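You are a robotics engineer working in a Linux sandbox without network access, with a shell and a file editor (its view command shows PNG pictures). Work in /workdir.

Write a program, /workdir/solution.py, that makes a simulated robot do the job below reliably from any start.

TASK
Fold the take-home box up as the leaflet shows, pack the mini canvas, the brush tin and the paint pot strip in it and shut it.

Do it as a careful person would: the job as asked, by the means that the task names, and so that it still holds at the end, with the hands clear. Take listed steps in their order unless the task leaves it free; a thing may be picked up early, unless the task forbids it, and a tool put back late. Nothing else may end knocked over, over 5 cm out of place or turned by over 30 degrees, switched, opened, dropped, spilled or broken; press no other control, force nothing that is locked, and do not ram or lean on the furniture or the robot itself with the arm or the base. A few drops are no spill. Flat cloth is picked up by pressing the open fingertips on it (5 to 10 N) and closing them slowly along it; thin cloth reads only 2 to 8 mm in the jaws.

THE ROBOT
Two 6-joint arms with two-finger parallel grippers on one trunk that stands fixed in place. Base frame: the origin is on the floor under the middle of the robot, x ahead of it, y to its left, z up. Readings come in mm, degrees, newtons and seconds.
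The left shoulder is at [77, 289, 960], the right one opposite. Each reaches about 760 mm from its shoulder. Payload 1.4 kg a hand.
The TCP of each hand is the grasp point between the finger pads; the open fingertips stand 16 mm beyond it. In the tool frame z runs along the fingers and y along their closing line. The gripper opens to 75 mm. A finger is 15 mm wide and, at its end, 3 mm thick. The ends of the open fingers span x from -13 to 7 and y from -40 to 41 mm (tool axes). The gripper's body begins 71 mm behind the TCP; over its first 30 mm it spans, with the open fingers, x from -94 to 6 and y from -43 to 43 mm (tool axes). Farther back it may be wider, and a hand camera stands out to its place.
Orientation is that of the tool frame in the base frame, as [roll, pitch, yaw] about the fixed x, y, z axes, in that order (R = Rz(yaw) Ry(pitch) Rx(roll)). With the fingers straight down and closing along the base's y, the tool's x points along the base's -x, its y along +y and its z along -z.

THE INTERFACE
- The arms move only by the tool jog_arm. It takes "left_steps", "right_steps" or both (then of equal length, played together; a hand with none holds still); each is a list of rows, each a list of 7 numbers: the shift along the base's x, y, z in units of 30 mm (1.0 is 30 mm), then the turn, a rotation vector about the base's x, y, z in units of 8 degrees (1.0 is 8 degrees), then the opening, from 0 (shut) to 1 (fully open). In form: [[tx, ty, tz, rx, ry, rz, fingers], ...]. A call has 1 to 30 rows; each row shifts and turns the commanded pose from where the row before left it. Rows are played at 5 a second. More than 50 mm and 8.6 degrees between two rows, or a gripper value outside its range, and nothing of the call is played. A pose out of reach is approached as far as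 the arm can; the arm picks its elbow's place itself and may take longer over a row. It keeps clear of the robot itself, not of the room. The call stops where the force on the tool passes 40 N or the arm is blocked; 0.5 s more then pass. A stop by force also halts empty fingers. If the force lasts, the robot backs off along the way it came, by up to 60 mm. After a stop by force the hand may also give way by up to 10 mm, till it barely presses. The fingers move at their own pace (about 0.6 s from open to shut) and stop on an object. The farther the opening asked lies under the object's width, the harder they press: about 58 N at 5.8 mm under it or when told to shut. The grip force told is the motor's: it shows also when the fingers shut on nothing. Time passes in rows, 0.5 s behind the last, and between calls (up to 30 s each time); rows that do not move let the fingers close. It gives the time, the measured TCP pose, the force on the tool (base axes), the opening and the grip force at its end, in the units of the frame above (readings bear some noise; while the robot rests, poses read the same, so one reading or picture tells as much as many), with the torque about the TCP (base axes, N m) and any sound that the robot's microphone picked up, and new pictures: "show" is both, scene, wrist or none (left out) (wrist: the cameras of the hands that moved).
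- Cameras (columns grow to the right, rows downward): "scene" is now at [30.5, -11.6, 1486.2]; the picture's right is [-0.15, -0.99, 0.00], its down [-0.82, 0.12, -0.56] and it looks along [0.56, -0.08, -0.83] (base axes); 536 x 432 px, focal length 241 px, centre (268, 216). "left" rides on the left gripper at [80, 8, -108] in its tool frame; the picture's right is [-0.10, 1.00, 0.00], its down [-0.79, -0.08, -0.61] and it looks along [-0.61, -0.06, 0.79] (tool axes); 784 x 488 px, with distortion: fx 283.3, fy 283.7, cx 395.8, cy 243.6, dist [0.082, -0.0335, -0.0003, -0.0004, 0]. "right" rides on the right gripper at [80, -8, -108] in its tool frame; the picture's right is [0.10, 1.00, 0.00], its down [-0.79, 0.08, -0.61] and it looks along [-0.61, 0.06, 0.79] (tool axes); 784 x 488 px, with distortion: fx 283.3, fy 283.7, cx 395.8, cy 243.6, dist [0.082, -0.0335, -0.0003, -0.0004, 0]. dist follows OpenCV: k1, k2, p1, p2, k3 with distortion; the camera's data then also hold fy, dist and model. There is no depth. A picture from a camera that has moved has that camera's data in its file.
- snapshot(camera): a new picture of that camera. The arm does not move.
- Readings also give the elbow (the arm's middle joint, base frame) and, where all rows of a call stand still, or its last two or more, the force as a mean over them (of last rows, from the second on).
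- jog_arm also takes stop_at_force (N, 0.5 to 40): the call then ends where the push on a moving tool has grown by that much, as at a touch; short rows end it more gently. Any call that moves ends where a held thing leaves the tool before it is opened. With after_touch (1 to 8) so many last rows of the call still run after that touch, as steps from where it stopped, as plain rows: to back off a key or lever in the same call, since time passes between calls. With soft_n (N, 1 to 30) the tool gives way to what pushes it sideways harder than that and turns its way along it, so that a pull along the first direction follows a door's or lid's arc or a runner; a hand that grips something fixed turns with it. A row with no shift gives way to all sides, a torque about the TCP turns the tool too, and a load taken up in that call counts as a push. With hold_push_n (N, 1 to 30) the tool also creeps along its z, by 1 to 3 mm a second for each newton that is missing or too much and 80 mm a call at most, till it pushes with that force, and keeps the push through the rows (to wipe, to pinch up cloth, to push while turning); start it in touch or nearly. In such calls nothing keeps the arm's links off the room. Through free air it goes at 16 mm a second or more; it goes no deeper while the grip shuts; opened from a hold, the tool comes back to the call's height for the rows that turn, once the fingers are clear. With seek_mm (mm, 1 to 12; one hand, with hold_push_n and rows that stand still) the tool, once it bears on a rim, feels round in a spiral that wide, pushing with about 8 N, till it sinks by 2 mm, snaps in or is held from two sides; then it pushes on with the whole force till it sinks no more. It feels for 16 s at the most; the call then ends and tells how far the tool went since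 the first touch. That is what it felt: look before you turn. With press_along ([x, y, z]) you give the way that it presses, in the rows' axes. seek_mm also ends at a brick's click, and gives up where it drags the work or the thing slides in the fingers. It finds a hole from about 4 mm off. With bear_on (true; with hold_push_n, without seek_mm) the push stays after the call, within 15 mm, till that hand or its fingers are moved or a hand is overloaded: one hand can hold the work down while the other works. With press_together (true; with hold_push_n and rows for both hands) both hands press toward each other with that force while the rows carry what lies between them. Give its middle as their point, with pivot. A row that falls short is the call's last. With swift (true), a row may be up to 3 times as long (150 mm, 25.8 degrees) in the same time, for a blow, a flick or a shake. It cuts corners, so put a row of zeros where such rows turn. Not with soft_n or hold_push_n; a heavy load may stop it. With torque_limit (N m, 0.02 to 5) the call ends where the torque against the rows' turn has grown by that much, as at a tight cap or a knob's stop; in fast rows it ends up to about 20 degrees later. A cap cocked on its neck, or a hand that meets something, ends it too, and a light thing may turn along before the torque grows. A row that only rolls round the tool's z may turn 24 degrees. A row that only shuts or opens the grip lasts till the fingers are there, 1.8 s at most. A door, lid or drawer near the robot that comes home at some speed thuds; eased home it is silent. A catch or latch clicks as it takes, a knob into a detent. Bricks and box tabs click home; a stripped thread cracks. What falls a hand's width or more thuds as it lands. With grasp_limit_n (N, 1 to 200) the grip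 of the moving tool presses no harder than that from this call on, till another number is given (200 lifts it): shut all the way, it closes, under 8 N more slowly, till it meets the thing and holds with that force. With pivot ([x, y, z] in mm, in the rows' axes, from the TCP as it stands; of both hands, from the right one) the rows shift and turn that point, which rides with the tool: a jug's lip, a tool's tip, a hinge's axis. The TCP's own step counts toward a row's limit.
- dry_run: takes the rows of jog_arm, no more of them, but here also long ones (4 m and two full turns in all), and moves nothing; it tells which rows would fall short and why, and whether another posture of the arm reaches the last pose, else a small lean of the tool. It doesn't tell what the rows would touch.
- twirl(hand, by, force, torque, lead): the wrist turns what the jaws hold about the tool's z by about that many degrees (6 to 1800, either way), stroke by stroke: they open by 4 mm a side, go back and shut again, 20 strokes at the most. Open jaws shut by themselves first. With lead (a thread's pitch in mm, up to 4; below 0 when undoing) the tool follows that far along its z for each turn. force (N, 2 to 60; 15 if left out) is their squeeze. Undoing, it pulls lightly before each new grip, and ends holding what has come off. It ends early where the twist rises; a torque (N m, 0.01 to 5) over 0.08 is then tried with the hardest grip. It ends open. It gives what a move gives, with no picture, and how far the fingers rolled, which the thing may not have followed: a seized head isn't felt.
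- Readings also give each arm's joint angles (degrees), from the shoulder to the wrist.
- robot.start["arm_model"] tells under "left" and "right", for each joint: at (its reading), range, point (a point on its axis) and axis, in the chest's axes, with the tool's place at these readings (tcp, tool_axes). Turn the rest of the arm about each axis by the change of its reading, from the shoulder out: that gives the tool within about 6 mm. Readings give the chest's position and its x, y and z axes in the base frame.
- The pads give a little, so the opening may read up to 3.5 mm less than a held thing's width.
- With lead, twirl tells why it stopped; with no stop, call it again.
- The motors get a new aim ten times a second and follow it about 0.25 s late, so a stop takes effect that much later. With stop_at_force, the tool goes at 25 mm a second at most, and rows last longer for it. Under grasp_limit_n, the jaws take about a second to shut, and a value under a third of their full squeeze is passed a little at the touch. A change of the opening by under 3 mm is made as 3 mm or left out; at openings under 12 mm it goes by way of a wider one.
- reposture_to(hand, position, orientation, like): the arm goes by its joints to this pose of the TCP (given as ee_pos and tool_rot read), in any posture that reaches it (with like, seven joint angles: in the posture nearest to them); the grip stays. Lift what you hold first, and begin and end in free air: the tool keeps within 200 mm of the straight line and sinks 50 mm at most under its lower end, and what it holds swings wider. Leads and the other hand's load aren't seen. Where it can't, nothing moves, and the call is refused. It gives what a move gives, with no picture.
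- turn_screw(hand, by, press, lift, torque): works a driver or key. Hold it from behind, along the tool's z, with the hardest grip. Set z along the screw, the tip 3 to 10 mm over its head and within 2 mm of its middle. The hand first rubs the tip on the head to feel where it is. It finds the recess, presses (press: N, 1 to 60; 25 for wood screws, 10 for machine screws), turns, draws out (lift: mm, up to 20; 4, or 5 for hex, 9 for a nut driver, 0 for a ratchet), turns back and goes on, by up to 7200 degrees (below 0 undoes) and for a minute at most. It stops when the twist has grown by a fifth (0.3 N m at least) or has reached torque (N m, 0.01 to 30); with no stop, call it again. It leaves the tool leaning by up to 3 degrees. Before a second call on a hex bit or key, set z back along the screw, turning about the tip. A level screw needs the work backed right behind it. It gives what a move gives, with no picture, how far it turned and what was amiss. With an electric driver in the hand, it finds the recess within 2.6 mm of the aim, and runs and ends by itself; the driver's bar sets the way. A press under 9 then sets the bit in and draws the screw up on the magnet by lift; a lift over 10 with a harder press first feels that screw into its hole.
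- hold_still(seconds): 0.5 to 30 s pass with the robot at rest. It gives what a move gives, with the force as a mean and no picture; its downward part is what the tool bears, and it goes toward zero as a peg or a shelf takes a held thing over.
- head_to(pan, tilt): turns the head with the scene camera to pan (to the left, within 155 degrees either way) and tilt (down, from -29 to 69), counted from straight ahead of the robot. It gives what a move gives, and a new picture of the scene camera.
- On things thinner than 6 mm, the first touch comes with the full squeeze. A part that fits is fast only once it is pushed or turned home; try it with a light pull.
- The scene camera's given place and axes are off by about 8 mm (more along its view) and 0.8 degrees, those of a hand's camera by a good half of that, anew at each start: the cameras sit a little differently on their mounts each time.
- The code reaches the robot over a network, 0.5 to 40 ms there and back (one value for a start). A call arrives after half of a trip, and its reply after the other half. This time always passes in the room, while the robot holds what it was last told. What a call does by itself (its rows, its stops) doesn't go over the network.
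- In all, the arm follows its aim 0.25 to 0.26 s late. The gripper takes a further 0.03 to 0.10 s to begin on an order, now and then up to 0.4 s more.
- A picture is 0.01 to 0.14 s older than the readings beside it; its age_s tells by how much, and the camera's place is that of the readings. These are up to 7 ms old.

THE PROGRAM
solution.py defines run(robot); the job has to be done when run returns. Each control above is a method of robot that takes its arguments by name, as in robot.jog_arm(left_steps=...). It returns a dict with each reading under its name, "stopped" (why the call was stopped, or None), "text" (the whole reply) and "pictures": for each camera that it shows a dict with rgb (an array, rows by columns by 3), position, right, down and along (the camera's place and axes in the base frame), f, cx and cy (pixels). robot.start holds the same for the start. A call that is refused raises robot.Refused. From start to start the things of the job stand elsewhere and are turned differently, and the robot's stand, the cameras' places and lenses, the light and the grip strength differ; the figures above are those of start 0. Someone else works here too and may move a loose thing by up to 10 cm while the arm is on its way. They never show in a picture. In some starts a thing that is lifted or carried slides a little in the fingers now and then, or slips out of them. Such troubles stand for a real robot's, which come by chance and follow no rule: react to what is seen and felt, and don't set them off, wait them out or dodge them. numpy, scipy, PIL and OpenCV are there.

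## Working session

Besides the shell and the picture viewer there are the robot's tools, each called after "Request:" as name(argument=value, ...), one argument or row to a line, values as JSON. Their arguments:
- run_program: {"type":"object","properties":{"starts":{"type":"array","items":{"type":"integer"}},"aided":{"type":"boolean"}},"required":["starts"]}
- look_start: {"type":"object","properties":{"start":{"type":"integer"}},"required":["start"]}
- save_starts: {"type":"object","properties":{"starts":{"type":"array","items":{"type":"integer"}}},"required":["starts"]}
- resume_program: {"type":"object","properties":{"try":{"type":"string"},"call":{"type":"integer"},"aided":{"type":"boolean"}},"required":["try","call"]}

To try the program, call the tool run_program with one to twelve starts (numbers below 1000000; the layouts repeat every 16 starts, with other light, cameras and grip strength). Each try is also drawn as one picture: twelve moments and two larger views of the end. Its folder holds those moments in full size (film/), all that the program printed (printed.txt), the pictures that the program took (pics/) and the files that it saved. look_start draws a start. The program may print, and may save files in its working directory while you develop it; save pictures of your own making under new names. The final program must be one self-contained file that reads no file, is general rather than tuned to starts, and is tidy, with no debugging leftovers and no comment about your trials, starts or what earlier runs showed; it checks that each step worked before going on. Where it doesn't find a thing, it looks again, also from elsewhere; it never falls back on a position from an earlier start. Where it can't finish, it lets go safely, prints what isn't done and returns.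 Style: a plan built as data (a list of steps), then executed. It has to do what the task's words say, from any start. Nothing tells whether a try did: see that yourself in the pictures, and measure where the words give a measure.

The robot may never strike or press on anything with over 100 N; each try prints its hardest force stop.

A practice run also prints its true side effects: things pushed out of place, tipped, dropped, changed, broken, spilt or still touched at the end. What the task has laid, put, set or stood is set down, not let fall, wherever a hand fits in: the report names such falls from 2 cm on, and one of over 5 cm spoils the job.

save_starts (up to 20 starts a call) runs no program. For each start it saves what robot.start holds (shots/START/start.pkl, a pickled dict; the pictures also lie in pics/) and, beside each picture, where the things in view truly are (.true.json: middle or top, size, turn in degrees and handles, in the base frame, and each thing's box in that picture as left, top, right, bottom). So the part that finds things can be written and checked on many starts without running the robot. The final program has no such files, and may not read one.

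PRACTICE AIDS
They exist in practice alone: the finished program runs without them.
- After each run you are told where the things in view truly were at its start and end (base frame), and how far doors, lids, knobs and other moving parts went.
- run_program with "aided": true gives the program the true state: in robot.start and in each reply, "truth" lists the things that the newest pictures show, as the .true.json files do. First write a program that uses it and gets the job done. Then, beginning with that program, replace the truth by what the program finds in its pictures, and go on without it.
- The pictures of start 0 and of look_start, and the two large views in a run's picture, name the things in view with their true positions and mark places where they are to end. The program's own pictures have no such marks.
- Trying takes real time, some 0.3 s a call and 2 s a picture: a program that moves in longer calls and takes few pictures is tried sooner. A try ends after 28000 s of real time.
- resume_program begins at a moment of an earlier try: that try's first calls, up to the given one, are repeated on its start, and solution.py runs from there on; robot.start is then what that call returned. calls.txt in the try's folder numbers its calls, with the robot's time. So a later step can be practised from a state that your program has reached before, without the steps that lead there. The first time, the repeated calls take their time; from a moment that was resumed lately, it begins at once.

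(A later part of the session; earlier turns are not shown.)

```bash
cd /workdir/src; wc -l *.py; cat b.sh; cat /tmp/body.py; cat plan0.py plan.py
```

```text
   359 arm.py
    48 cam.py
    24 const.py
     3 cur.py
    80 devjob.py
     6 head.py
   528 job1.py
   442 job2.py
   185 job3.py
    71 kin.py
    18 lk.py
    26 load.py
   117 mock.py
    77 model.py
    31 plan.py
    19 plan0.py
    16 pz.py
     1 resume.py
   241 see.py
    13 sm.py
    63 spy.py
    13 st.py
    12 stops.py
    16 t1.py
    19 t2.py
    16 t3.py
    76 things.py
    10 tm.py
  2530 total
#!/bin/bash
# b.sh "RUN:start:CK ..."|-  < run-body ; S="layouts for the mock"
cd /workdir/src; cat > cur.py
if [ "$1" = "-" ]; then echo > resume.py; else python3 - $1 <<'P'
import sys,glob,base64,zlib,pickle
out=[]
for spec in sys.argv[1:]:
    r=spec.split(':'); d=glob.glob(f'/workdir/runs/{int(r[0]):03d}_start{r[1]}')[0]
    b=open(f'{d}/ck_{r[2]}.pkl','rb').read()
    out.append(base64.b64encode(zlib.compress(b)).decode())
    print(d.split('/')[-1],'call',pickle.loads(b)['n'])
open('resume.py','w').write('RESUME = %r\n'%out)
P
fi
cat head.py kin.py cam.py model.py see.py things.py arm.py const.py job1.py job2.py job3.py plan0.py plan.py spy.py devjob.py resume.py cur.py > ../solution.py; python3 -m py_compile ../solution.py
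OMP_NUM_THREADS=1 OPENBLAS_NUM_THREADS=1 python3 mock.py $S 2>&1 | tail -${TAIL:-25} | cut -c1-200
CAP = 2150
def run(robot):
    dev(robot, PLAN)
Step = namedtuple('Step', 'what action args done tries', defaults=((), None, 3))

def perform(job, step):
    """Tries a step until its check passes."""
    trouble = 'it did not come out right'
    for _ in range(step.tries):
        if step.done and step.done(job):
            return
        try:
            step.action(job, *step.args)
            if not step.done:
                return
        except Trouble as reason:
            trouble = reason
            job.tell(f'TROUBLE {reason}')
            with suppress(Trouble):
                job.start_over()
    if not (step.done and step.done(job)):
        raise Trouble(trouble)

def bending(what, action, name, rest, least, tries):
    return Step(what, action, (name, rest), lambda job: job.bent(**{name: least}), tries)

PLAN = [
    Step('find the blank and the things to pack', Job.survey),
    Step('find the hands', Job.find_hands),
    Step('make room', Job.make_room, done=lambda job: not job.in_the_way(), tries=8),
    Step('lay the blank straight', Job.lay_straight),
    Step('calibrate the left hand', Job.calibrate, ('left',)),
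    Step('calibrate the right hand', Job.calibrate, ('right',)),
    bending('fold the far side up', Job.crease, 'sideF', 75, 68, 7),
    bending('fold the near side up', Job.crease, 'sideN', 75, 68, 7),
    bending('turn the near back ear in', Job.tuck, 'bearN', 95, 78, 4),
    bending('turn the far back ear in', Job.tuck, 'bearF', 95, 78, 4),
    bending('turn the far front ear in', Job.tuck, 'fearF', 84, 68, 4),
    bending('turn the near front ear in', Job.tuck, 'fearN', 82, 68, 4),
    Step('crease the wall top', Job.bend_top, done=lambda job: job.bent(top=27), tries=4),
    Step('fold the front wall up and roll it over the ears till the tabs click', Job.close_front, done=Job.fast, tries=5),
    bending('fold the flap in', Job.crease, 'flap', 70, 58, 7),
    bending('fold the far wing up', Job.crease, 'wingF', 80, 64, 7),
    bending('fold the far wing in', Job.fold_over, 'wingF', 95, 87, 3),
    bending('fold the near wing up', Job.crease, 'wingN', 80, 64, 7),
    bending('fold the near wing in', Job.fold_over, 'wingN', 95, 87, 3),
    bending('keep the near back ear in', Job.tuck, 'bearN', 96, 88, 2),
    bending('keep the far back ear in', Job.tuck, 'bearF', 96, 88, 2),
    Step('bring the tub within reach of both hands', Job.present),
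    *(Step(f'pack the {name}', Job.pack, (name,), lambda job, name=name: job.packed(name), 5) for name in SLOTS),
    Step('fold the back wall up', Job.raise_lid, done=lambda job: job.bent(back=18)),
    Step('shut the lid', Job.shut_lid, done=lambda job: job.lid_angle() > 174, tries=4),
]
```

```bash
cd /workdir/src; cat head.py const.py job1.py
```

```text
import re
from collections import namedtuple
from contextlib import suppress
from copy import deepcopy
from functools import cache, partial
from itertools import product
WORK_Y, WORK_YAW = -160.0, 182.0
# Where the hands look at the flat blank from: place in its frame, outward tilt, roll.
SIGHTINGS = {
    'right': [((20, 100, 100), 10, 0), ((60, 0, 90), 25, 70), ((20, 30, 90), 15, -70), ((60, 160, 90), -10, 0)],
    'left': [((30, -20, 110), 0, -30), ((20, -70, 100), 15, -90), ((60, -70, 90), 5, 30), ((70, -130, 90), 0, -30)],
}

HEAD_TURNS = ((-20, 52), (0, 60), (-35, 48), (-12, 56))
PACK_Y = -90.0
# Panels that are creased against the table: a point on the hinge, way out from it, width, and places along it for the fingers.
FLAPS = {
    'sideN': ((86.4, 0), (1, 0), 53.3, (0, -55, 55)), 'sideF': ((-86.4, 0), (-1, 0), 53.3, (0, 55)),
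    'wingN': ((82.5, 240), (1, 0), 43.5, (0, 30)), 'wingF': ((-82.5, 240), (-1, 0), 43.5, (0, -25)),
    'flap': ((0, 316), (0, 1), 45.0, (0,)),
}
# Where the box lies for that: its best x, its least x, and how far it keeps in from the table's edge.
STATIONS = {'sideF': (390, 362, 62), 'sideN': (408, 390, 114), 'flap': (388, 350, 62), 'wingF': (392, 368, 62), 'wingN': (408, 388, 114)}
PRESS = 20.0
# Where the things go in the box (x in its frame).
SLOTS = {'brush tin': 10.0, 'mini canvas': -40.0, 'paint pot strip': 51.0}
# Ways to grip a thing, the plainest first: askew to it, pitched along it, rolled, the hand's way round.
GRIPS = sorted(product((0, 15, -15, 30, -30, 45, -45), (0, 8, -8, 15, -15, 22, -22, 30, -30, 37, -37), (0, 8, -8), (0, 180)),
               key=lambda g: 0.7 * abs(g[0]) + abs(g[1]) + 2 * abs(g[2]))
CLOSING = (60, 50, 40, 30, 22, 15, 8, 0, 0, 0, 0)
def sin(deg):
    return np.sin(np.radians(deg))

def cos(deg):
    return np.cos(np.radians(deg))

def lean(deg, toward):
    """The fingers' direction when they are tilted from straight down so as to point that way."""
    return sin(deg) * unit([*toward, 0]) - cos(deg) * Z

def waypoint(tip, R, opening=None, pushes=(), twist=(0, 0, 0)):
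    """A waypoint from the place between the fingertips and the (point, force) pairs that the hand is to exert."""
    p = np.array(tip, float) - R @ TIP
    force = sum((np.array(f, float) for _, f in pushes), np.zeros(3))
    moment = sum((np.cross(at - p, f) for at, f in pushes), np.array(twist, float))
    return p, R, opening, np.r_[force, moment]

class Worker:
    """Keeps track of the box and brings the hands to it."""

    def __init__(self, rig):
        self.rig = rig
        self.box = None
        self.busy, self.held, self.loose = set(), None, {}
        self.head_error = np.zeros(6)
        self.items, self.misses = {}, 0
        self.near = self.back = self.end = None

    def pose(self, *args, **more):
        """A waypoint given in the box's frame."""
        p, R, opening, wrench = waypoint(*args, **more)
        Q = self.box.R
        return self.box.t + Q @ p, Q @ R, opening, np.r_[Q @ wrench[:3], Q @ wrench[3:]]

    def here(self, h):
        arm = self.rig.arm[h]
        return arm.true(arm.goal, 0 * arm.goal)

    def easiest(self, h, plan, choices):
        """The first of the choices whose waypoints the arm reaches with room to spare."""
        slacks = []
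        for choice in choices:
            way = plan(choice)
            p, R = way[0][:2]
            slacks.append(self.rig.arm[h].slack([(np.r_[p[:2], max(p[2], TABLE + 95)], R)] + way[::max(1, len(way) // 4)] + way[-1:]))
            if slacks[-1] > 6:
                break
        if max(slacks) < 3: print('   tight', h, np.argmax(slacks), round(max(slacks)))  # DEV
        return choices[int(np.argmax(slacks))]

    def rise(self, *hands, height=110):
        """Lifts hands straight up; one that is stretched out too far for that goes the rest of the way by its shoulder."""
        for h in hands:
            arm, (p, R) = self.rig.arm[h], self.here(h)
            if p[2] < TABLE + height + 10:
                ups = [(np.r_[p[:2], z], Q) for z in np.linspace(TABLE + height + 16, p[2], 4)[:3] for Q in (R, tool(-Z, R[:, 0]))]
                up = next((up for up in ups if arm.slack([between((p, R), up, s) for s in (0.25, 0.5, 0.75, 1)], arm.goal) > 2), None)
                if up is not None:
                    self.rig.move({h: [up]})
                path = [arm.goal]
                while arm.true(path[-1])[0][2] < TABLE + height + 10:
                    path.append(path[-1] - [0, 2.5, 0, 0, 0, 0])
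                if path[1:]:
                    self.rig.play({h: [(q, arm.opening, np.zeros(6)) for q in path[1:]]})

    def send(self, goals, within=25):
        """Takes hands up from the work and through the air to these poses."""
        goals = {h: g for h, g in goals.items() if np.linalg.norm(self.here(h)[0] - g[0]) > within}
        if goals:
            self.rise(*goals, height=max(110, self.box_height() + 15))
            self.rig.swing(goals)
            self.busy -= set(goals)

    def box_height(self):
        return 0 if self.box is None else max(self.box.point(n, [0, y, 0])[2] for n, y in (('flap', 361), ('flap', 316), ('inner', -203), ('top', -148)))

    def park(self, *hands):
        self.send({h: (np.array([290.0, 400 if h == 'left' else -440, 930]), DOWN, 75) for h in hands})

    def watch(self, *hands):
        goals = {}
        for h in hands:
            x, y = self.box.place[:2]
            p = np.array([min(x - 80, 380), max(y + 230, 40), 960] if h == 'left' else [min(x - 50, 410), y - 70, 975])
            p[2] = max(p[2], TABLE + self.box_height() + 50)
            turns = [tool(lean(k, (0, -1) if h == 'left' else (1, 1)), -X) for k in (0, 8, 16, 24)]
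            goals[h] = (p, self.easiest(h, lambda R: [(p, R)], turns), 75)
        self.send(goals)

    def leaning(self, h, at):
        """Fingers down, but pointing outward as far as the distance from the arm's base asks."""
        out = at[:2] - self.rig.arm[h].kin.point[0][:2]
        return tool(lean(np.interp(np.linalg.norm(out), [180, 270, 410, 560, 650], [-25, 0, 0, 27, 50]), out), [*-out, 0])

    def view(self, name, doubt=None):
        cam = self.rig.picture(name)
        if name == 'scene':
            cam.nudge(self.head_error)
            for arm in self.rig.arm.values():
                arm.hide(cam)
        doubt = doubt or ((0.02, 0.2) if name == 'scene' else (1.2, 4.0) if name in self.busy else (0.8, 3.0))
        return View(cam, np.array([450, -100, TABLE]) if self.box is None else self.box.t, doubt)

    def track(self, views, loose, span):
        """Fits the box to some pictures; loose gives the ranges of the hinges that may have moved."""
        box, loose = Box(*self.box.place, self.box.angle), dict(loose)
        known = ~on_panels([n for name in loose for n in carried(name)])
        box.place += search_place(box, views, known, span, span / 3.5)
        fit = Fit(box, views)
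        fit.refine((6, 4), known)
        for chain in (('front', 'inner'), ('back', 'lid')):
            if set(chain) <= set(loose):
                box.angle.update(search_angles(box, views, {name: loose[name] for name in chain}, 7.5))
                loose.update({name: (box.angle[name] - 10, box.angle[name] + 10) for name in chain})
        for name in HINGES:
            if name in loose:
                fit.loosen(name, *loose[name])
        fit.refine((4, 3))
        for name in HINGES:
            if name not in ('top', 'back') and name not in self.fast() and (loose or self.bent_ones()) and fit.unexplained(name):
                self.tell(f'unexplained {name} {box.angle[name]:.0f}')
                fit.loosen(name, *((0, 102) if name in FLAPS else (max(-10, box.angle[name] - 25), min(102, box.angle[name] + 20))))
                fit.refine((3,))
        fit.refine((2,))
        box.angle.update(self.fast())
        return fit

    def fast(self):
        """The hinges that the tabs hold, once these have clicked."""
        return dict.fromkeys(('front', 'top', 'inner', 'sideN', 'sideF', 'fearN', 'fearF'), 89.5) if self.rig.clicks >= 2 else {}

    def look(self, *hands, **loose):
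        """Finds the box afresh with the head's camera and the hands'; a free hand looks from where it is and from above."""
        self.box.angle.update(self.fast())
        close = [self.view(h) for h in hands if loose and h not in self.busy and self.rig.arm[h].tip()[2] < TABLE + 125]
        for attempt in range(3):
            self.watch(*[h for h in hands if h not in self.busy])
            views = [self.view(name) for name in (*hands, 'scene')] + close
            for span in (30, 120):
                fit = self.track(deepcopy(views), loose, span)
                if fit.hits.sum() > 70 and np.average(fit.share, weights=fit.hits / (fit.share + 0.01) + 1) > 0.6 - 0.05 * attempt:
                    self.box, self.loose = fit.box, {}
                    for k, h in enumerate(hands):
                        if fit.share[k] > 0.6 and h not in self.busy:
                            self.rig.arm[h].learn(fit.views[k].cam, fit.camera_spread(k))
                    self.tell('look', fit=fit)
                    return
                self.tell(f'poor {span}', fit=fit)
            hands, close, loose = HANDS, [], {**self.bent_ones(), **loose}
        raise Trouble('the box is not to be seen')

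    def glance(self, h, **loose):
        """Takes in a slide of the box with a hand staying where it is; gives the angle of the hinge that may have moved."""
        fit = self.track([self.view(h, (0.5, 1.0)), self.view('scene', (0.1, 2.0))], loose, 30)
        self.tell('glance', fit=fit)
        if fit.hits[0] < 30 or fit.share[0] < 0.5:
            raise Trouble('the box is not where it was')
        self.box.place = fit.box.place
        self.box.angle.update({name: fit.box.angle[name] for name in loose})
        return next((fit.box.angle[name] for name in loose), None)

    def bent_ones(self):
        return {name: (a - 25, min(a + 20, 135 if name == 'inner' else 102)) for name, a in self.box.angle.items() if a > 8 and name != 'top' and name not in self.fast()}

    def register(self, h, view, rough=False):
        """Learns where a hand truly is from its picture of the box; tells whether the picture showed the box as expected."""
        fits = []
        for height in (0, -25, 25, -45) if rough else (0,):
            box, trial = Box(*self.box.place, self.box.angle), deepcopy(view)
            if rough:
                trial.cam.nudge(np.r_[0, 0, 0, height * Z])
                *shift, turn = search_place(box, [trial], True, 60, 12)
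                arm = trial.cam.pivot - box.t
                trial.cam.nudge(np.r_[0, 0, -turn, rot(Z, -turn) @ (arm - [*shift, 0]) - arm])
            fits.append(Fit(box, [trial], (0.1, 0.1, 0.03)))
            fits[-1].refine((20, 14, 10, 6, 4, 3, 2) if rough else (8, 6, 4, 3, 2))
            if fits[-1].share[0] > 0.8:
                break
        fit = max(fits, key=lambda fit: fit.share[0])
        good = fit.hits[0] > 20 and fit.share[0] > 0.55
        self.tell('aim' if good else 'poor aim', h=h, fit=fit)
        if good:
            self.rig.arm[h].learn(fit.views[0].cam, fit.camera_spread(0))
        return good or fit.hits[0] < 20 * fit.share[0]

    def approach(self, h, goal, opening=75, clear=70, gap=8, check=True):
        """Brings a hand to rest just over a waypoint, after a look from on high that the box is still there."""
        p, R = goal[:2]
        clear += max(0, max(-(part @ R[2]).min() for part in hand_parts(opening)) - 16)
        arm = self.rig.arm[h]
        here, inward = arm.true(), unit((arm.kin.point[0] - p) * [1, 1, 0])
        if np.linalg.norm(here[0] - p) > 60 or np.linalg.norm(rotvec(R @ here[1].T)) > 35:
            self.rise(h, height=clear)
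            overs = [np.r_[p[:2], max(p[2] + gap, TABLE + clear + 16)] + k * inward for k in range(0, 30, 4)]
            self.rig.swing({h: (next((over for over in overs if arm.slack([(over, R)]) > 1), overs[0]), R, opening)})
        if check and not self.register(h, self.view(h, (1.0, 3.0))):
            self.confirm()
        self.busy.add(h)
        self.rig.go(h, p + gap * Z, R, opening, settle=3)

    def confirm(self):
        """Makes sure with the head's camera that nobody has moved the box."""
        fit = self.track([self.view('scene')], {}, 30)
        if fit.hits[0] > 30 and (fit.share[0] < 0.45 or np.linalg.norm(fit.box.t - self.box.t) > 7):
            raise Trouble('the box has moved')

    def holds(self, h, width):
        """Whether the fingers have shut on something of about this width."""
        return max(0.8, 0.6 * width - 2) < self.rig.arm[h].gap < 1.15 * width + 4

    def lift_off(self, h):
        self.rise(h, height=72)
        self.busy.discard(h)

    def let_go(self, h, opening=44, back=0):
        """Takes the push off a hand, opens it and lifts it clear."""
        p, R = self.here(h)
        opening = min(75, max(opening, self.rig.arm[h].opening))
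        self.rig.move({h: [(p, R)] + [(p, R, opening)] * 4 + [(p - back * R[:, 2], R)]}, grasp_limit_n=200)
        self.lift_off(h)

    def free_hands(self):
        for h in sorted(self.busy, reverse=True):
            self.let_go(h, self.rig.arm[h].gap + 15 if self.rig.arm[h].gap > 0.8 else 0)

    def start_over(self):
        """Frees both hands after some trouble and looks how things stand."""
        self.free_hands()
        self.park('left')
        if self.box is not None:
            self.look('right', **{**self.bent_ones(), **self.loose})

    def survey(self):
        """Finds the blank, the things to pack and the free part of the table."""
        self.park(*HANDS)
        for pan, tilt in HEAD_TURNS:
            view = self.view('scene', (0.5, 10.0))
            box = find_blank(view)
            if box is not None:
                fit = Fit(box, [view])
                fit.refine((12, 8, 5, 3, 3))
                if fit.share[0] > 0.6:
                    break
            self.rig.take(self.rig.robot.head_to(pan=pan, tilt=tilt))
        else:
            raise Trouble('no flat blank is to be seen')
        self.box, self.head_error = box, self.head_error + fit.moved[-6:]
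        self.find_items(view, ITEMS)
        self.near, self.back, self.end = find_table(view, box, self.items)
        self.tell(f'table {self.near} {self.back} {self.end}', fit=fit)

    def find_items(self, view, names):
        for name in names:
            place = find_item(view, name)
            for p in ([330, 150, 990], [420, 300, 960], [330, 0, 990]):
                if place is None:
                    self.send({'left': (np.array(p, float), tool(lean(12, (1, -0.5)), -X), 75)})
                    place = find_item(self.view('left'), name)
            if place is None:
                raise Trouble(f'the {name} is not to be seen')
            self.items[name] = place

    def find_fingers(self, h):
        """Learns where a hand's camera sits from where the open fingertips show in its pictures."""
< truncated lines 295-308 >
...ouble(f'the {h} hand does not see the blank')

    def calibrate(self, h):
        """Looks at the flat blank from several postures, to learn the arm's errors."""
        arm = self.rig.arm[h]
        self.park('left' if h == 'right' else 'right')
        for k, (at, tilt, roll) in enumerate(SIGHTINGS[h]):
            p = self.box.t + self.box.R @ at
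            R = self.easiest(h, lambda R: [(p, R)], [rot(np.cross(self.leaning(h, p)[:, 0], -Z), -t) @ self.leaning(h, p) @ rot(Z, roll) for t in (tilt, 0, 10)])
            self.rise(h)
            self.rig.swing({h: (p, R, 75)})
            view = self.view(h, (2.5, 8.0))
            self.register(h, view, rough=k < 2)
            arm.backdrop = np.maximum(arm.backdrop, view.cam.rgb)
        self.find_fingers(h)
        arm.refit()
        arm.refit()

    def touch_down(self, ways):
        """Presses fingertips on something whose height is known, and takes in how far each arm's model is off in height."""
        for _ in range(3):
            self.rig.move({h: way + way[-1:] * 2 for h, way in ways.items()}, speed=5)
            errors = {h: (way[-1][0] + way[-1][1] @ TIP - self.rig.arm[h].tip())[2] for h, way in ways.items()}
            if max(errors.values()) < 4:
                break
            self.tell(f'sunk {np.round(list(errors.values()))}')
            for h, error in errors.items():
                self.rig.arm[h].fix[5] += np.clip(error, 0, 12)
            ways = {h: way[-1:] for h, way in ways.items()}

    def shove(self, paths, opening, press, turning=True, check=True):
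        """Presses fingertips on something flat and slides it; paths: hand -> points for its tips."""
        ways = {}
        for h, path in paths.items():
            farthest = max(path, key=lambda p: np.linalg.norm((p - self.rig.arm[h].kin.point[0])[:2]))
            turns = [self.leaning(h, p if turning else farthest) for p in path]
            pulls = [0.45 * unit(b - a + 1e-6) - Z for a, b in zip(path, path[1:])]
            ways[h] = [waypoint(path[0], turns[0], None, [(path[0], -press * k * Z)]) for k in (0, 1)]
            ways[h] += [waypoint(p, R, None, [(p, press * f)]) for p, R, f in zip(path, turns, pulls[:1] + pulls)]
            self.approach(h, ways[h][0], opening, check=check)
        self.touch_down({h: way[:2] for h, way in ways.items()})
        self.rig.move({h: way[2:] for h, way in ways.items()}, speed=12)
        ends = {h: way[-1] for h, way in ways.items()}
        for _ in range(3):
            lags = {h: (paths[h][-1] - self.rig.arm[h].tip()) * [1, 1, 0] for h in paths}
            if max(np.linalg.norm(lag) for lag in lags.values()) < 5:
                break
            self.tell(f'lag {np.round(list(lags.values()))[:, :2].ravel()}')
            ends = {h: (p + np.clip(lags[h], -15, 15), *rest) for h, (p, *rest) in ends.items()}
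            self.rig.move({h: [end] * 2 for h, end in ends.items()}, speed=8)
        self.rig.move({h: [waypoint(self.rig.arm[h].tip(), end[1])] for h, end in ends.items()}, speed=12)
        self.rise(*paths, height=70)
        self.busy -= set(paths)

    def lies_at(self, x, y, least, spare=0):
        """Whether the box lies straight, and no farther off than x nor nearer than the least."""
        return least - spare < self.box.place[0] < x + 12 + spare and (np.abs(self.box.place[1:] - [y, WORK_YAW]) < [16 + spare, 7.5 + spare / 3]).all()

    def station(self, best=400, least=380, margin=100):
        """How far off the box is to lie (on the table, clear of what stands behind, else at the best x), and how near it may."""
        x = max(self.near + margin, min(best, self.back - 172))
        return x, min(x - 11, max(least, self.near + margin - 11))

    def front_place(self):
        """Where the box is to lie while its front is folded: the farther off, the more to the left."""
        x, least = self.station(385, 368, 62)
        return x, WORK_Y + 22 + 0.8 * max(0, x - 385), least

    def panel_place(self, name):
        """Where the box is to lie while a panel is creased, so that the right arm is neither cramped nor stretched out."""
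        x, least = self.station(*STATIONS[name])
        if name.startswith('side'):
            return x, WORK_Y - 2.5 * max(0, self.station(*STATIONS['sideF'])[0] - 395), least
        return x, min(self.front_place()[1], x - 600 if name == 'wingN' else 0), least

    def place(self, x, y, least):
        """Slides the box to a place: with both hands if it has to turn as well, else with the right alone."""
        for _ in range(4):
            if self.lies_at(x, y, least):
                return
            self.free_hands()
            self.park('left')
            start, goal = self.box.place, np.array([x, y, WORK_YAW])
            front = np.array([15, -150 if self.box.angle['front'] < 10 else -35, CARD])
            if abs(start[2] - WORK_YAW) >= 6 and np.linalg.norm((self.box.t + self.box.R @ front - self.rig.arm['left'].kin.point[0])[:2]) < 620:
                boxes = [Box(*p) for p in np.linspace(start, goal, int(max(np.abs(goal - start) / [10, 10, 2])) + 2)]
                self.shove({h: [b.t + b.R @ at for b in boxes] for h, at in (('right', [0, 160, CARD]), ('left', front))}, 0, 8)
                self.park('left')
            else:
                goal[2] = start[2]
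                self.shove({'right': [b.t + b.R @ [0, 20, CARD] for b in (self.box, Box(*goal))]}, 75, 10, turning=False)
            self.box.place = goal
            self.look('right')
        if not self.lies_at(x, y, least, 8):
            raise Trouble('the box does not slide to its place')

    def lay_straight(self):
        self.place(*self.panel_place('sideF'))
        fit = Fit(self.box, [self.view('scene', (0.3, 4.0))])
        fit.refine((4, 3, 2))
        self.head_error = self.head_error + fit.moved[-6:]

class Handler(Worker):
    """Moves the things that are to be packed."""

    def in_tub(self, place):
        return self.box.angle['front'] > 70 and np.abs((np.r_[place[:2], TABLE] - self.box.t) @ self.box.R).max() < 86

    def grasp(self, name, place, grip, opening=None, raised=0.0, press=0.0):
        """A waypoint with the fingers on either side of a thing."""
        skew, pitch, roll, flip = grip
        R = rot(Z, place[2] + skew + flip) @ rot(Y, pitch) @ rot(X, roll) @ DOWN
        height = CARD * self.in_tub(place) + 5.5 + 5 * abs(sin(pitch)) + ITEMS[name][1] / 2 * abs(sin(roll))
        tip = np.r_[place[:2], TABLE + height + raised] + (11 - height) * np.r_[R[:2, 2], 0]
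        return waypoint(tip, R, opening, [(tip, -press * Z)])

    def span(self, name, place, grip):
        """How wide the fingers open for a grip."""
        return ITEMS[name][1] / cos(grip[0]) + 18 * abs(sin(grip[0])) / cos(grip[0]) + (10 if self.in_tub(place) else 22)

    def can_grasp(self, h, name, place, grip):
        """Whether a hand reaches a thing so, without meeting the tub's walls."""
        way, opening = [self.grasp(name, place, grip, raised=z) for z in (70, 0)], self.span(name, place, grip)
        points = (np.vstack([finger_points(opening) + TIP, HAND_HULL]) @ way[1][1].T + way[1][0] - self.box.t) @ self.box.R
        walls = np.abs(points[points[:, 2] < 56, :2] - [0, 3]).max(1) - (87 if self.in_tub(place) else 97)
        clear = (walls < 0).all() if self.in_tub(place) else (walls > 0).all() or self.box.angle['front'] < 70
        return opening <= 75 and clear and self.rig.arm[h].slack(way) > 3

    def find_grip(self, h, name, goals):
        """A grip for a thing and the first of the goals that it can be carried to with that grip, or None."""
        start, fits = tuple(self.items[name]), cache(lambda place, grip: self.can_grasp(h, name, place, grip))
        for goal, grip in product(goals, GRIPS):
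            if fits(start, grip) and fits(tuple(goal), (0, *grip[1:])):
                ends = self.grasp(name, start, grip, raised=68), self.grasp(name, goal, (0, *grip[1:]), raised=68)
                if self.rig.arm[h].slack([between(*ends, s) for s in np.linspace(0, 1, 7)]) > 2:
                    return grip, goal
        return None

    def sight(self, h, name, place, grip):
        """Finds a thing with a hand's camera, near where it is thought to be, or else anywhere."""
        if self.in_tub(place):
            self.look(h)
            found = find_item(self.view(h), name, place, 60, CARD)
        else:
            self.send({h: self.grasp(name, place, grip, 75, raised=70)}, within=0)
            found = find_item(self.view(h), name, place)
        self.tell(f'sight {name} {None if found is None else found - place}')
        if found is None:
            self.park(*HANDS)
            self.find_items(self.view('scene'), [name])
        else:
            along = rot(Z, place[2])[:, 0]
            vague = abs(grip[1]) > 15 and len(self.rig.arm[h].seen) < 5
            found -= vague * np.clip((found - place) @ along, -50, 50) * 0.8 * along
            self.items[name] = found + [0, 0, 180 * np.round((place[2] - found[2]) / 180)]
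        return found is not None and (np.abs(self.items[name] - place) < [20, 20, 10]).all()

    def carry(self, h, name, goals):
        """Picks a thing up and sets it down at the first of the goals that the hand can do; tells whether there was one."""
        for _ in range(4):
            found = self.find_grip(h, name, goals)
            if found is None:
                return False
            self.park(*set(HANDS) - {h})
            if self.in_tub(found[1]) and not self.in_tub(self.items[name]):
                self.look(h)
            if self.sight(h, name, self.items[name], found[0]):
                break
        else:
            raise Trouble(f'the {name} is not where it seems')
        (grip, goal), start = found, self.items[name]
        held, opening, over = (0, *grip[1:]), self.span(name, start, grip), 68 if self.in_tub(goal) else 26
        self.tell(f'carry {h} {grip} to {np.round(goal)}', item=name)
        self.send({h: self.grasp(name, start, grip, opening, 70)}, within=50)
        self.busy.add(h)
        self.rig.move({h: [self.grasp(name, start, grip, opening, z) for z in (60, 22)]}, settle=1)
        self.rig.move({h: [self.grasp(name, start, grip)]}, speed=8, settle=1)
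        self.rig.move({h: [self.grasp(name, start, grip, 0)] * 10}, grasp_limit_n=25)
        self.tell('grip', h)
        way = [self.grasp(name, start, grip, raised=over), self.grasp(name, goal, held, raised=over)]
        went = self.holds(h, ITEMS[name][1]) and self.rig.move({h: way[:1]}, speed=12) and self.rig.move({h: way[1:]}, speed=20, settle=1)
        if went and self.holds(h, ITEMS[name][1]):
            self.items[name], grip = self.set_down(h, name, np.array(goal, float), held), held
        self.let_go(h, self.rig.arm[h].gap + 8)
        self.sight(h, name, self.items[name], grip)
        self.tell('left it', item=name)
        return True

    def set_down(self, h, name, goal, grip):
        """Lowers a thing till it stands; where it lands on its neighbour in the tub, tries nearer to the wall. Gives its place."""
        outward = self.box.R[:, 0] * np.sign((goal - self.box.place)[:2] @ self.box.R[:2, 0])
        for aside in (0, 3, 6):
            place = goal + aside * outward
            low = self.grasp(name, place, grip, press=2)
            self.rig.move({h: [self.grasp(name, place, grip, raised=z) for z in (24, 6)]}, speed=10, settle=1)
            self.rig.move({h: [low] * 3}, speed=4)
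            self.tell('down', h)
            if not self.in_tub(goal) or self.rig.arm[h].true()[0][2] < low[0][2] + 6:
                break
        return place

    def shift(self, name, wish, least_y, facing=None):
        """The left hand takes a thing to a free place near the wished one, if need be pointing it at something."""
        start, base = self.items[name], self.rig.arm['left'].kin.point[0][:2]
        yaw = start[2] if facing is None else np.degrees(np.arctan2(*(wish - facing)[::-1]))
        if np.linalg.norm(start[:2] - base) > 585 or not self.carry('left', name, self.free_spots(name, wish, least_y, yaw)):
            self.drag(name, 80 * unit(base - start[:2]))

    def drag(self, name, by):
        """Slides a thing that lies too far out for a grip; the fingertips aim at its far part, since they take it along from behind it too."""
        start = self.items[name]
        top = np.r_[start[:2], TABLE + ITEMS[name][2] + 2]
        h = min(HANDS, key=lambda h: np.linalg.norm(top - self.rig.arm[h].kin.point[0]))
        out, beyond = unit((top - self.rig.arm[h].kin.point[0])[:2]), (16, 32, 4, 44)[self.misses % 4]
        self.park(*HANDS)
        self.approach(h, waypoint(top, self.leaning(h, top)), gap=55, check=False)
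        found = find_item(self.view(h), name, start, 40)
        if found is not None:
            off = found[:2] - top[:2]
            top[:2] += off - 0.6 * (off @ out) * out
        self.shove({h: [top + np.r_[beyond * out, 0], top + np.r_[by, 0]]}, 14, 6, check=False)
        self.park(h)
        self.find_items(self.view('scene'), [name])
        self.misses += np.linalg.norm((self.items[name] - start)[:2]) < 15
        self.tell(f'dragged {h} {beyond}', item=name)

    def free_spots(self, name, wish, least_y, yaw):
        """Places for a thing on the free part of the table and clear of the other things, the nearest to the wish first."""
        spots = np.mgrid[self.near + 40:self.back - 60:10, least_y:max(self.end - 40, least_y + 90):10].reshape(2, -1).T
        reach = np.linalg.norm(spots - self.rig.arm['left'].kin.point[0][:2], axis=1)
        found = []
        for turn in (0, 25, -25, 50, -50, 90):
            corners = spots[:, None] + outline(name, (0, 0, yaw + turn))
            out = np.maximum([self.near + 22, least_y] - corners, corners - [self.back - 45, self.end - 22]).max((1, 2))
            tight = np.max([30 - apart(corners, outline(other, self.items[other])) for other in set(self.items) - {name}], 0)
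            cost = np.linalg.norm(spots - wish, axis=1) + abs(turn) + 2 * np.maximum(0, abs(reach - 350) - 100) + 25 * np.maximum(0, np.maximum(out, tight))
            for _ in range(4):
                k = cost.argmin()
                found += [(cost[k], *spots[k], yaw + turn + flip) for flip in (0, 180)]
                cost[np.linalg.norm(spots - spots[k], axis=1) < 35] = np.inf
        found.sort()
        return [spot for cost, *spot in found if cost < found[0][0] + 200]

    def in_the_way(self):
        reach = {name: outline(name, place)[:, 1].min() for name, place in self.items.items()}
        return sorted((name for name in reach if reach[name] < self.front_place()[1] + 255), key=lambda name: -self.items[name][1])

    def make_room(self):
        """Takes the things that lie where the front is to be folded farther to the left."""
        for name in self.in_the_way():
            self.shift(name, self.items[name][:2], self.front_place()[1] + 268)
```

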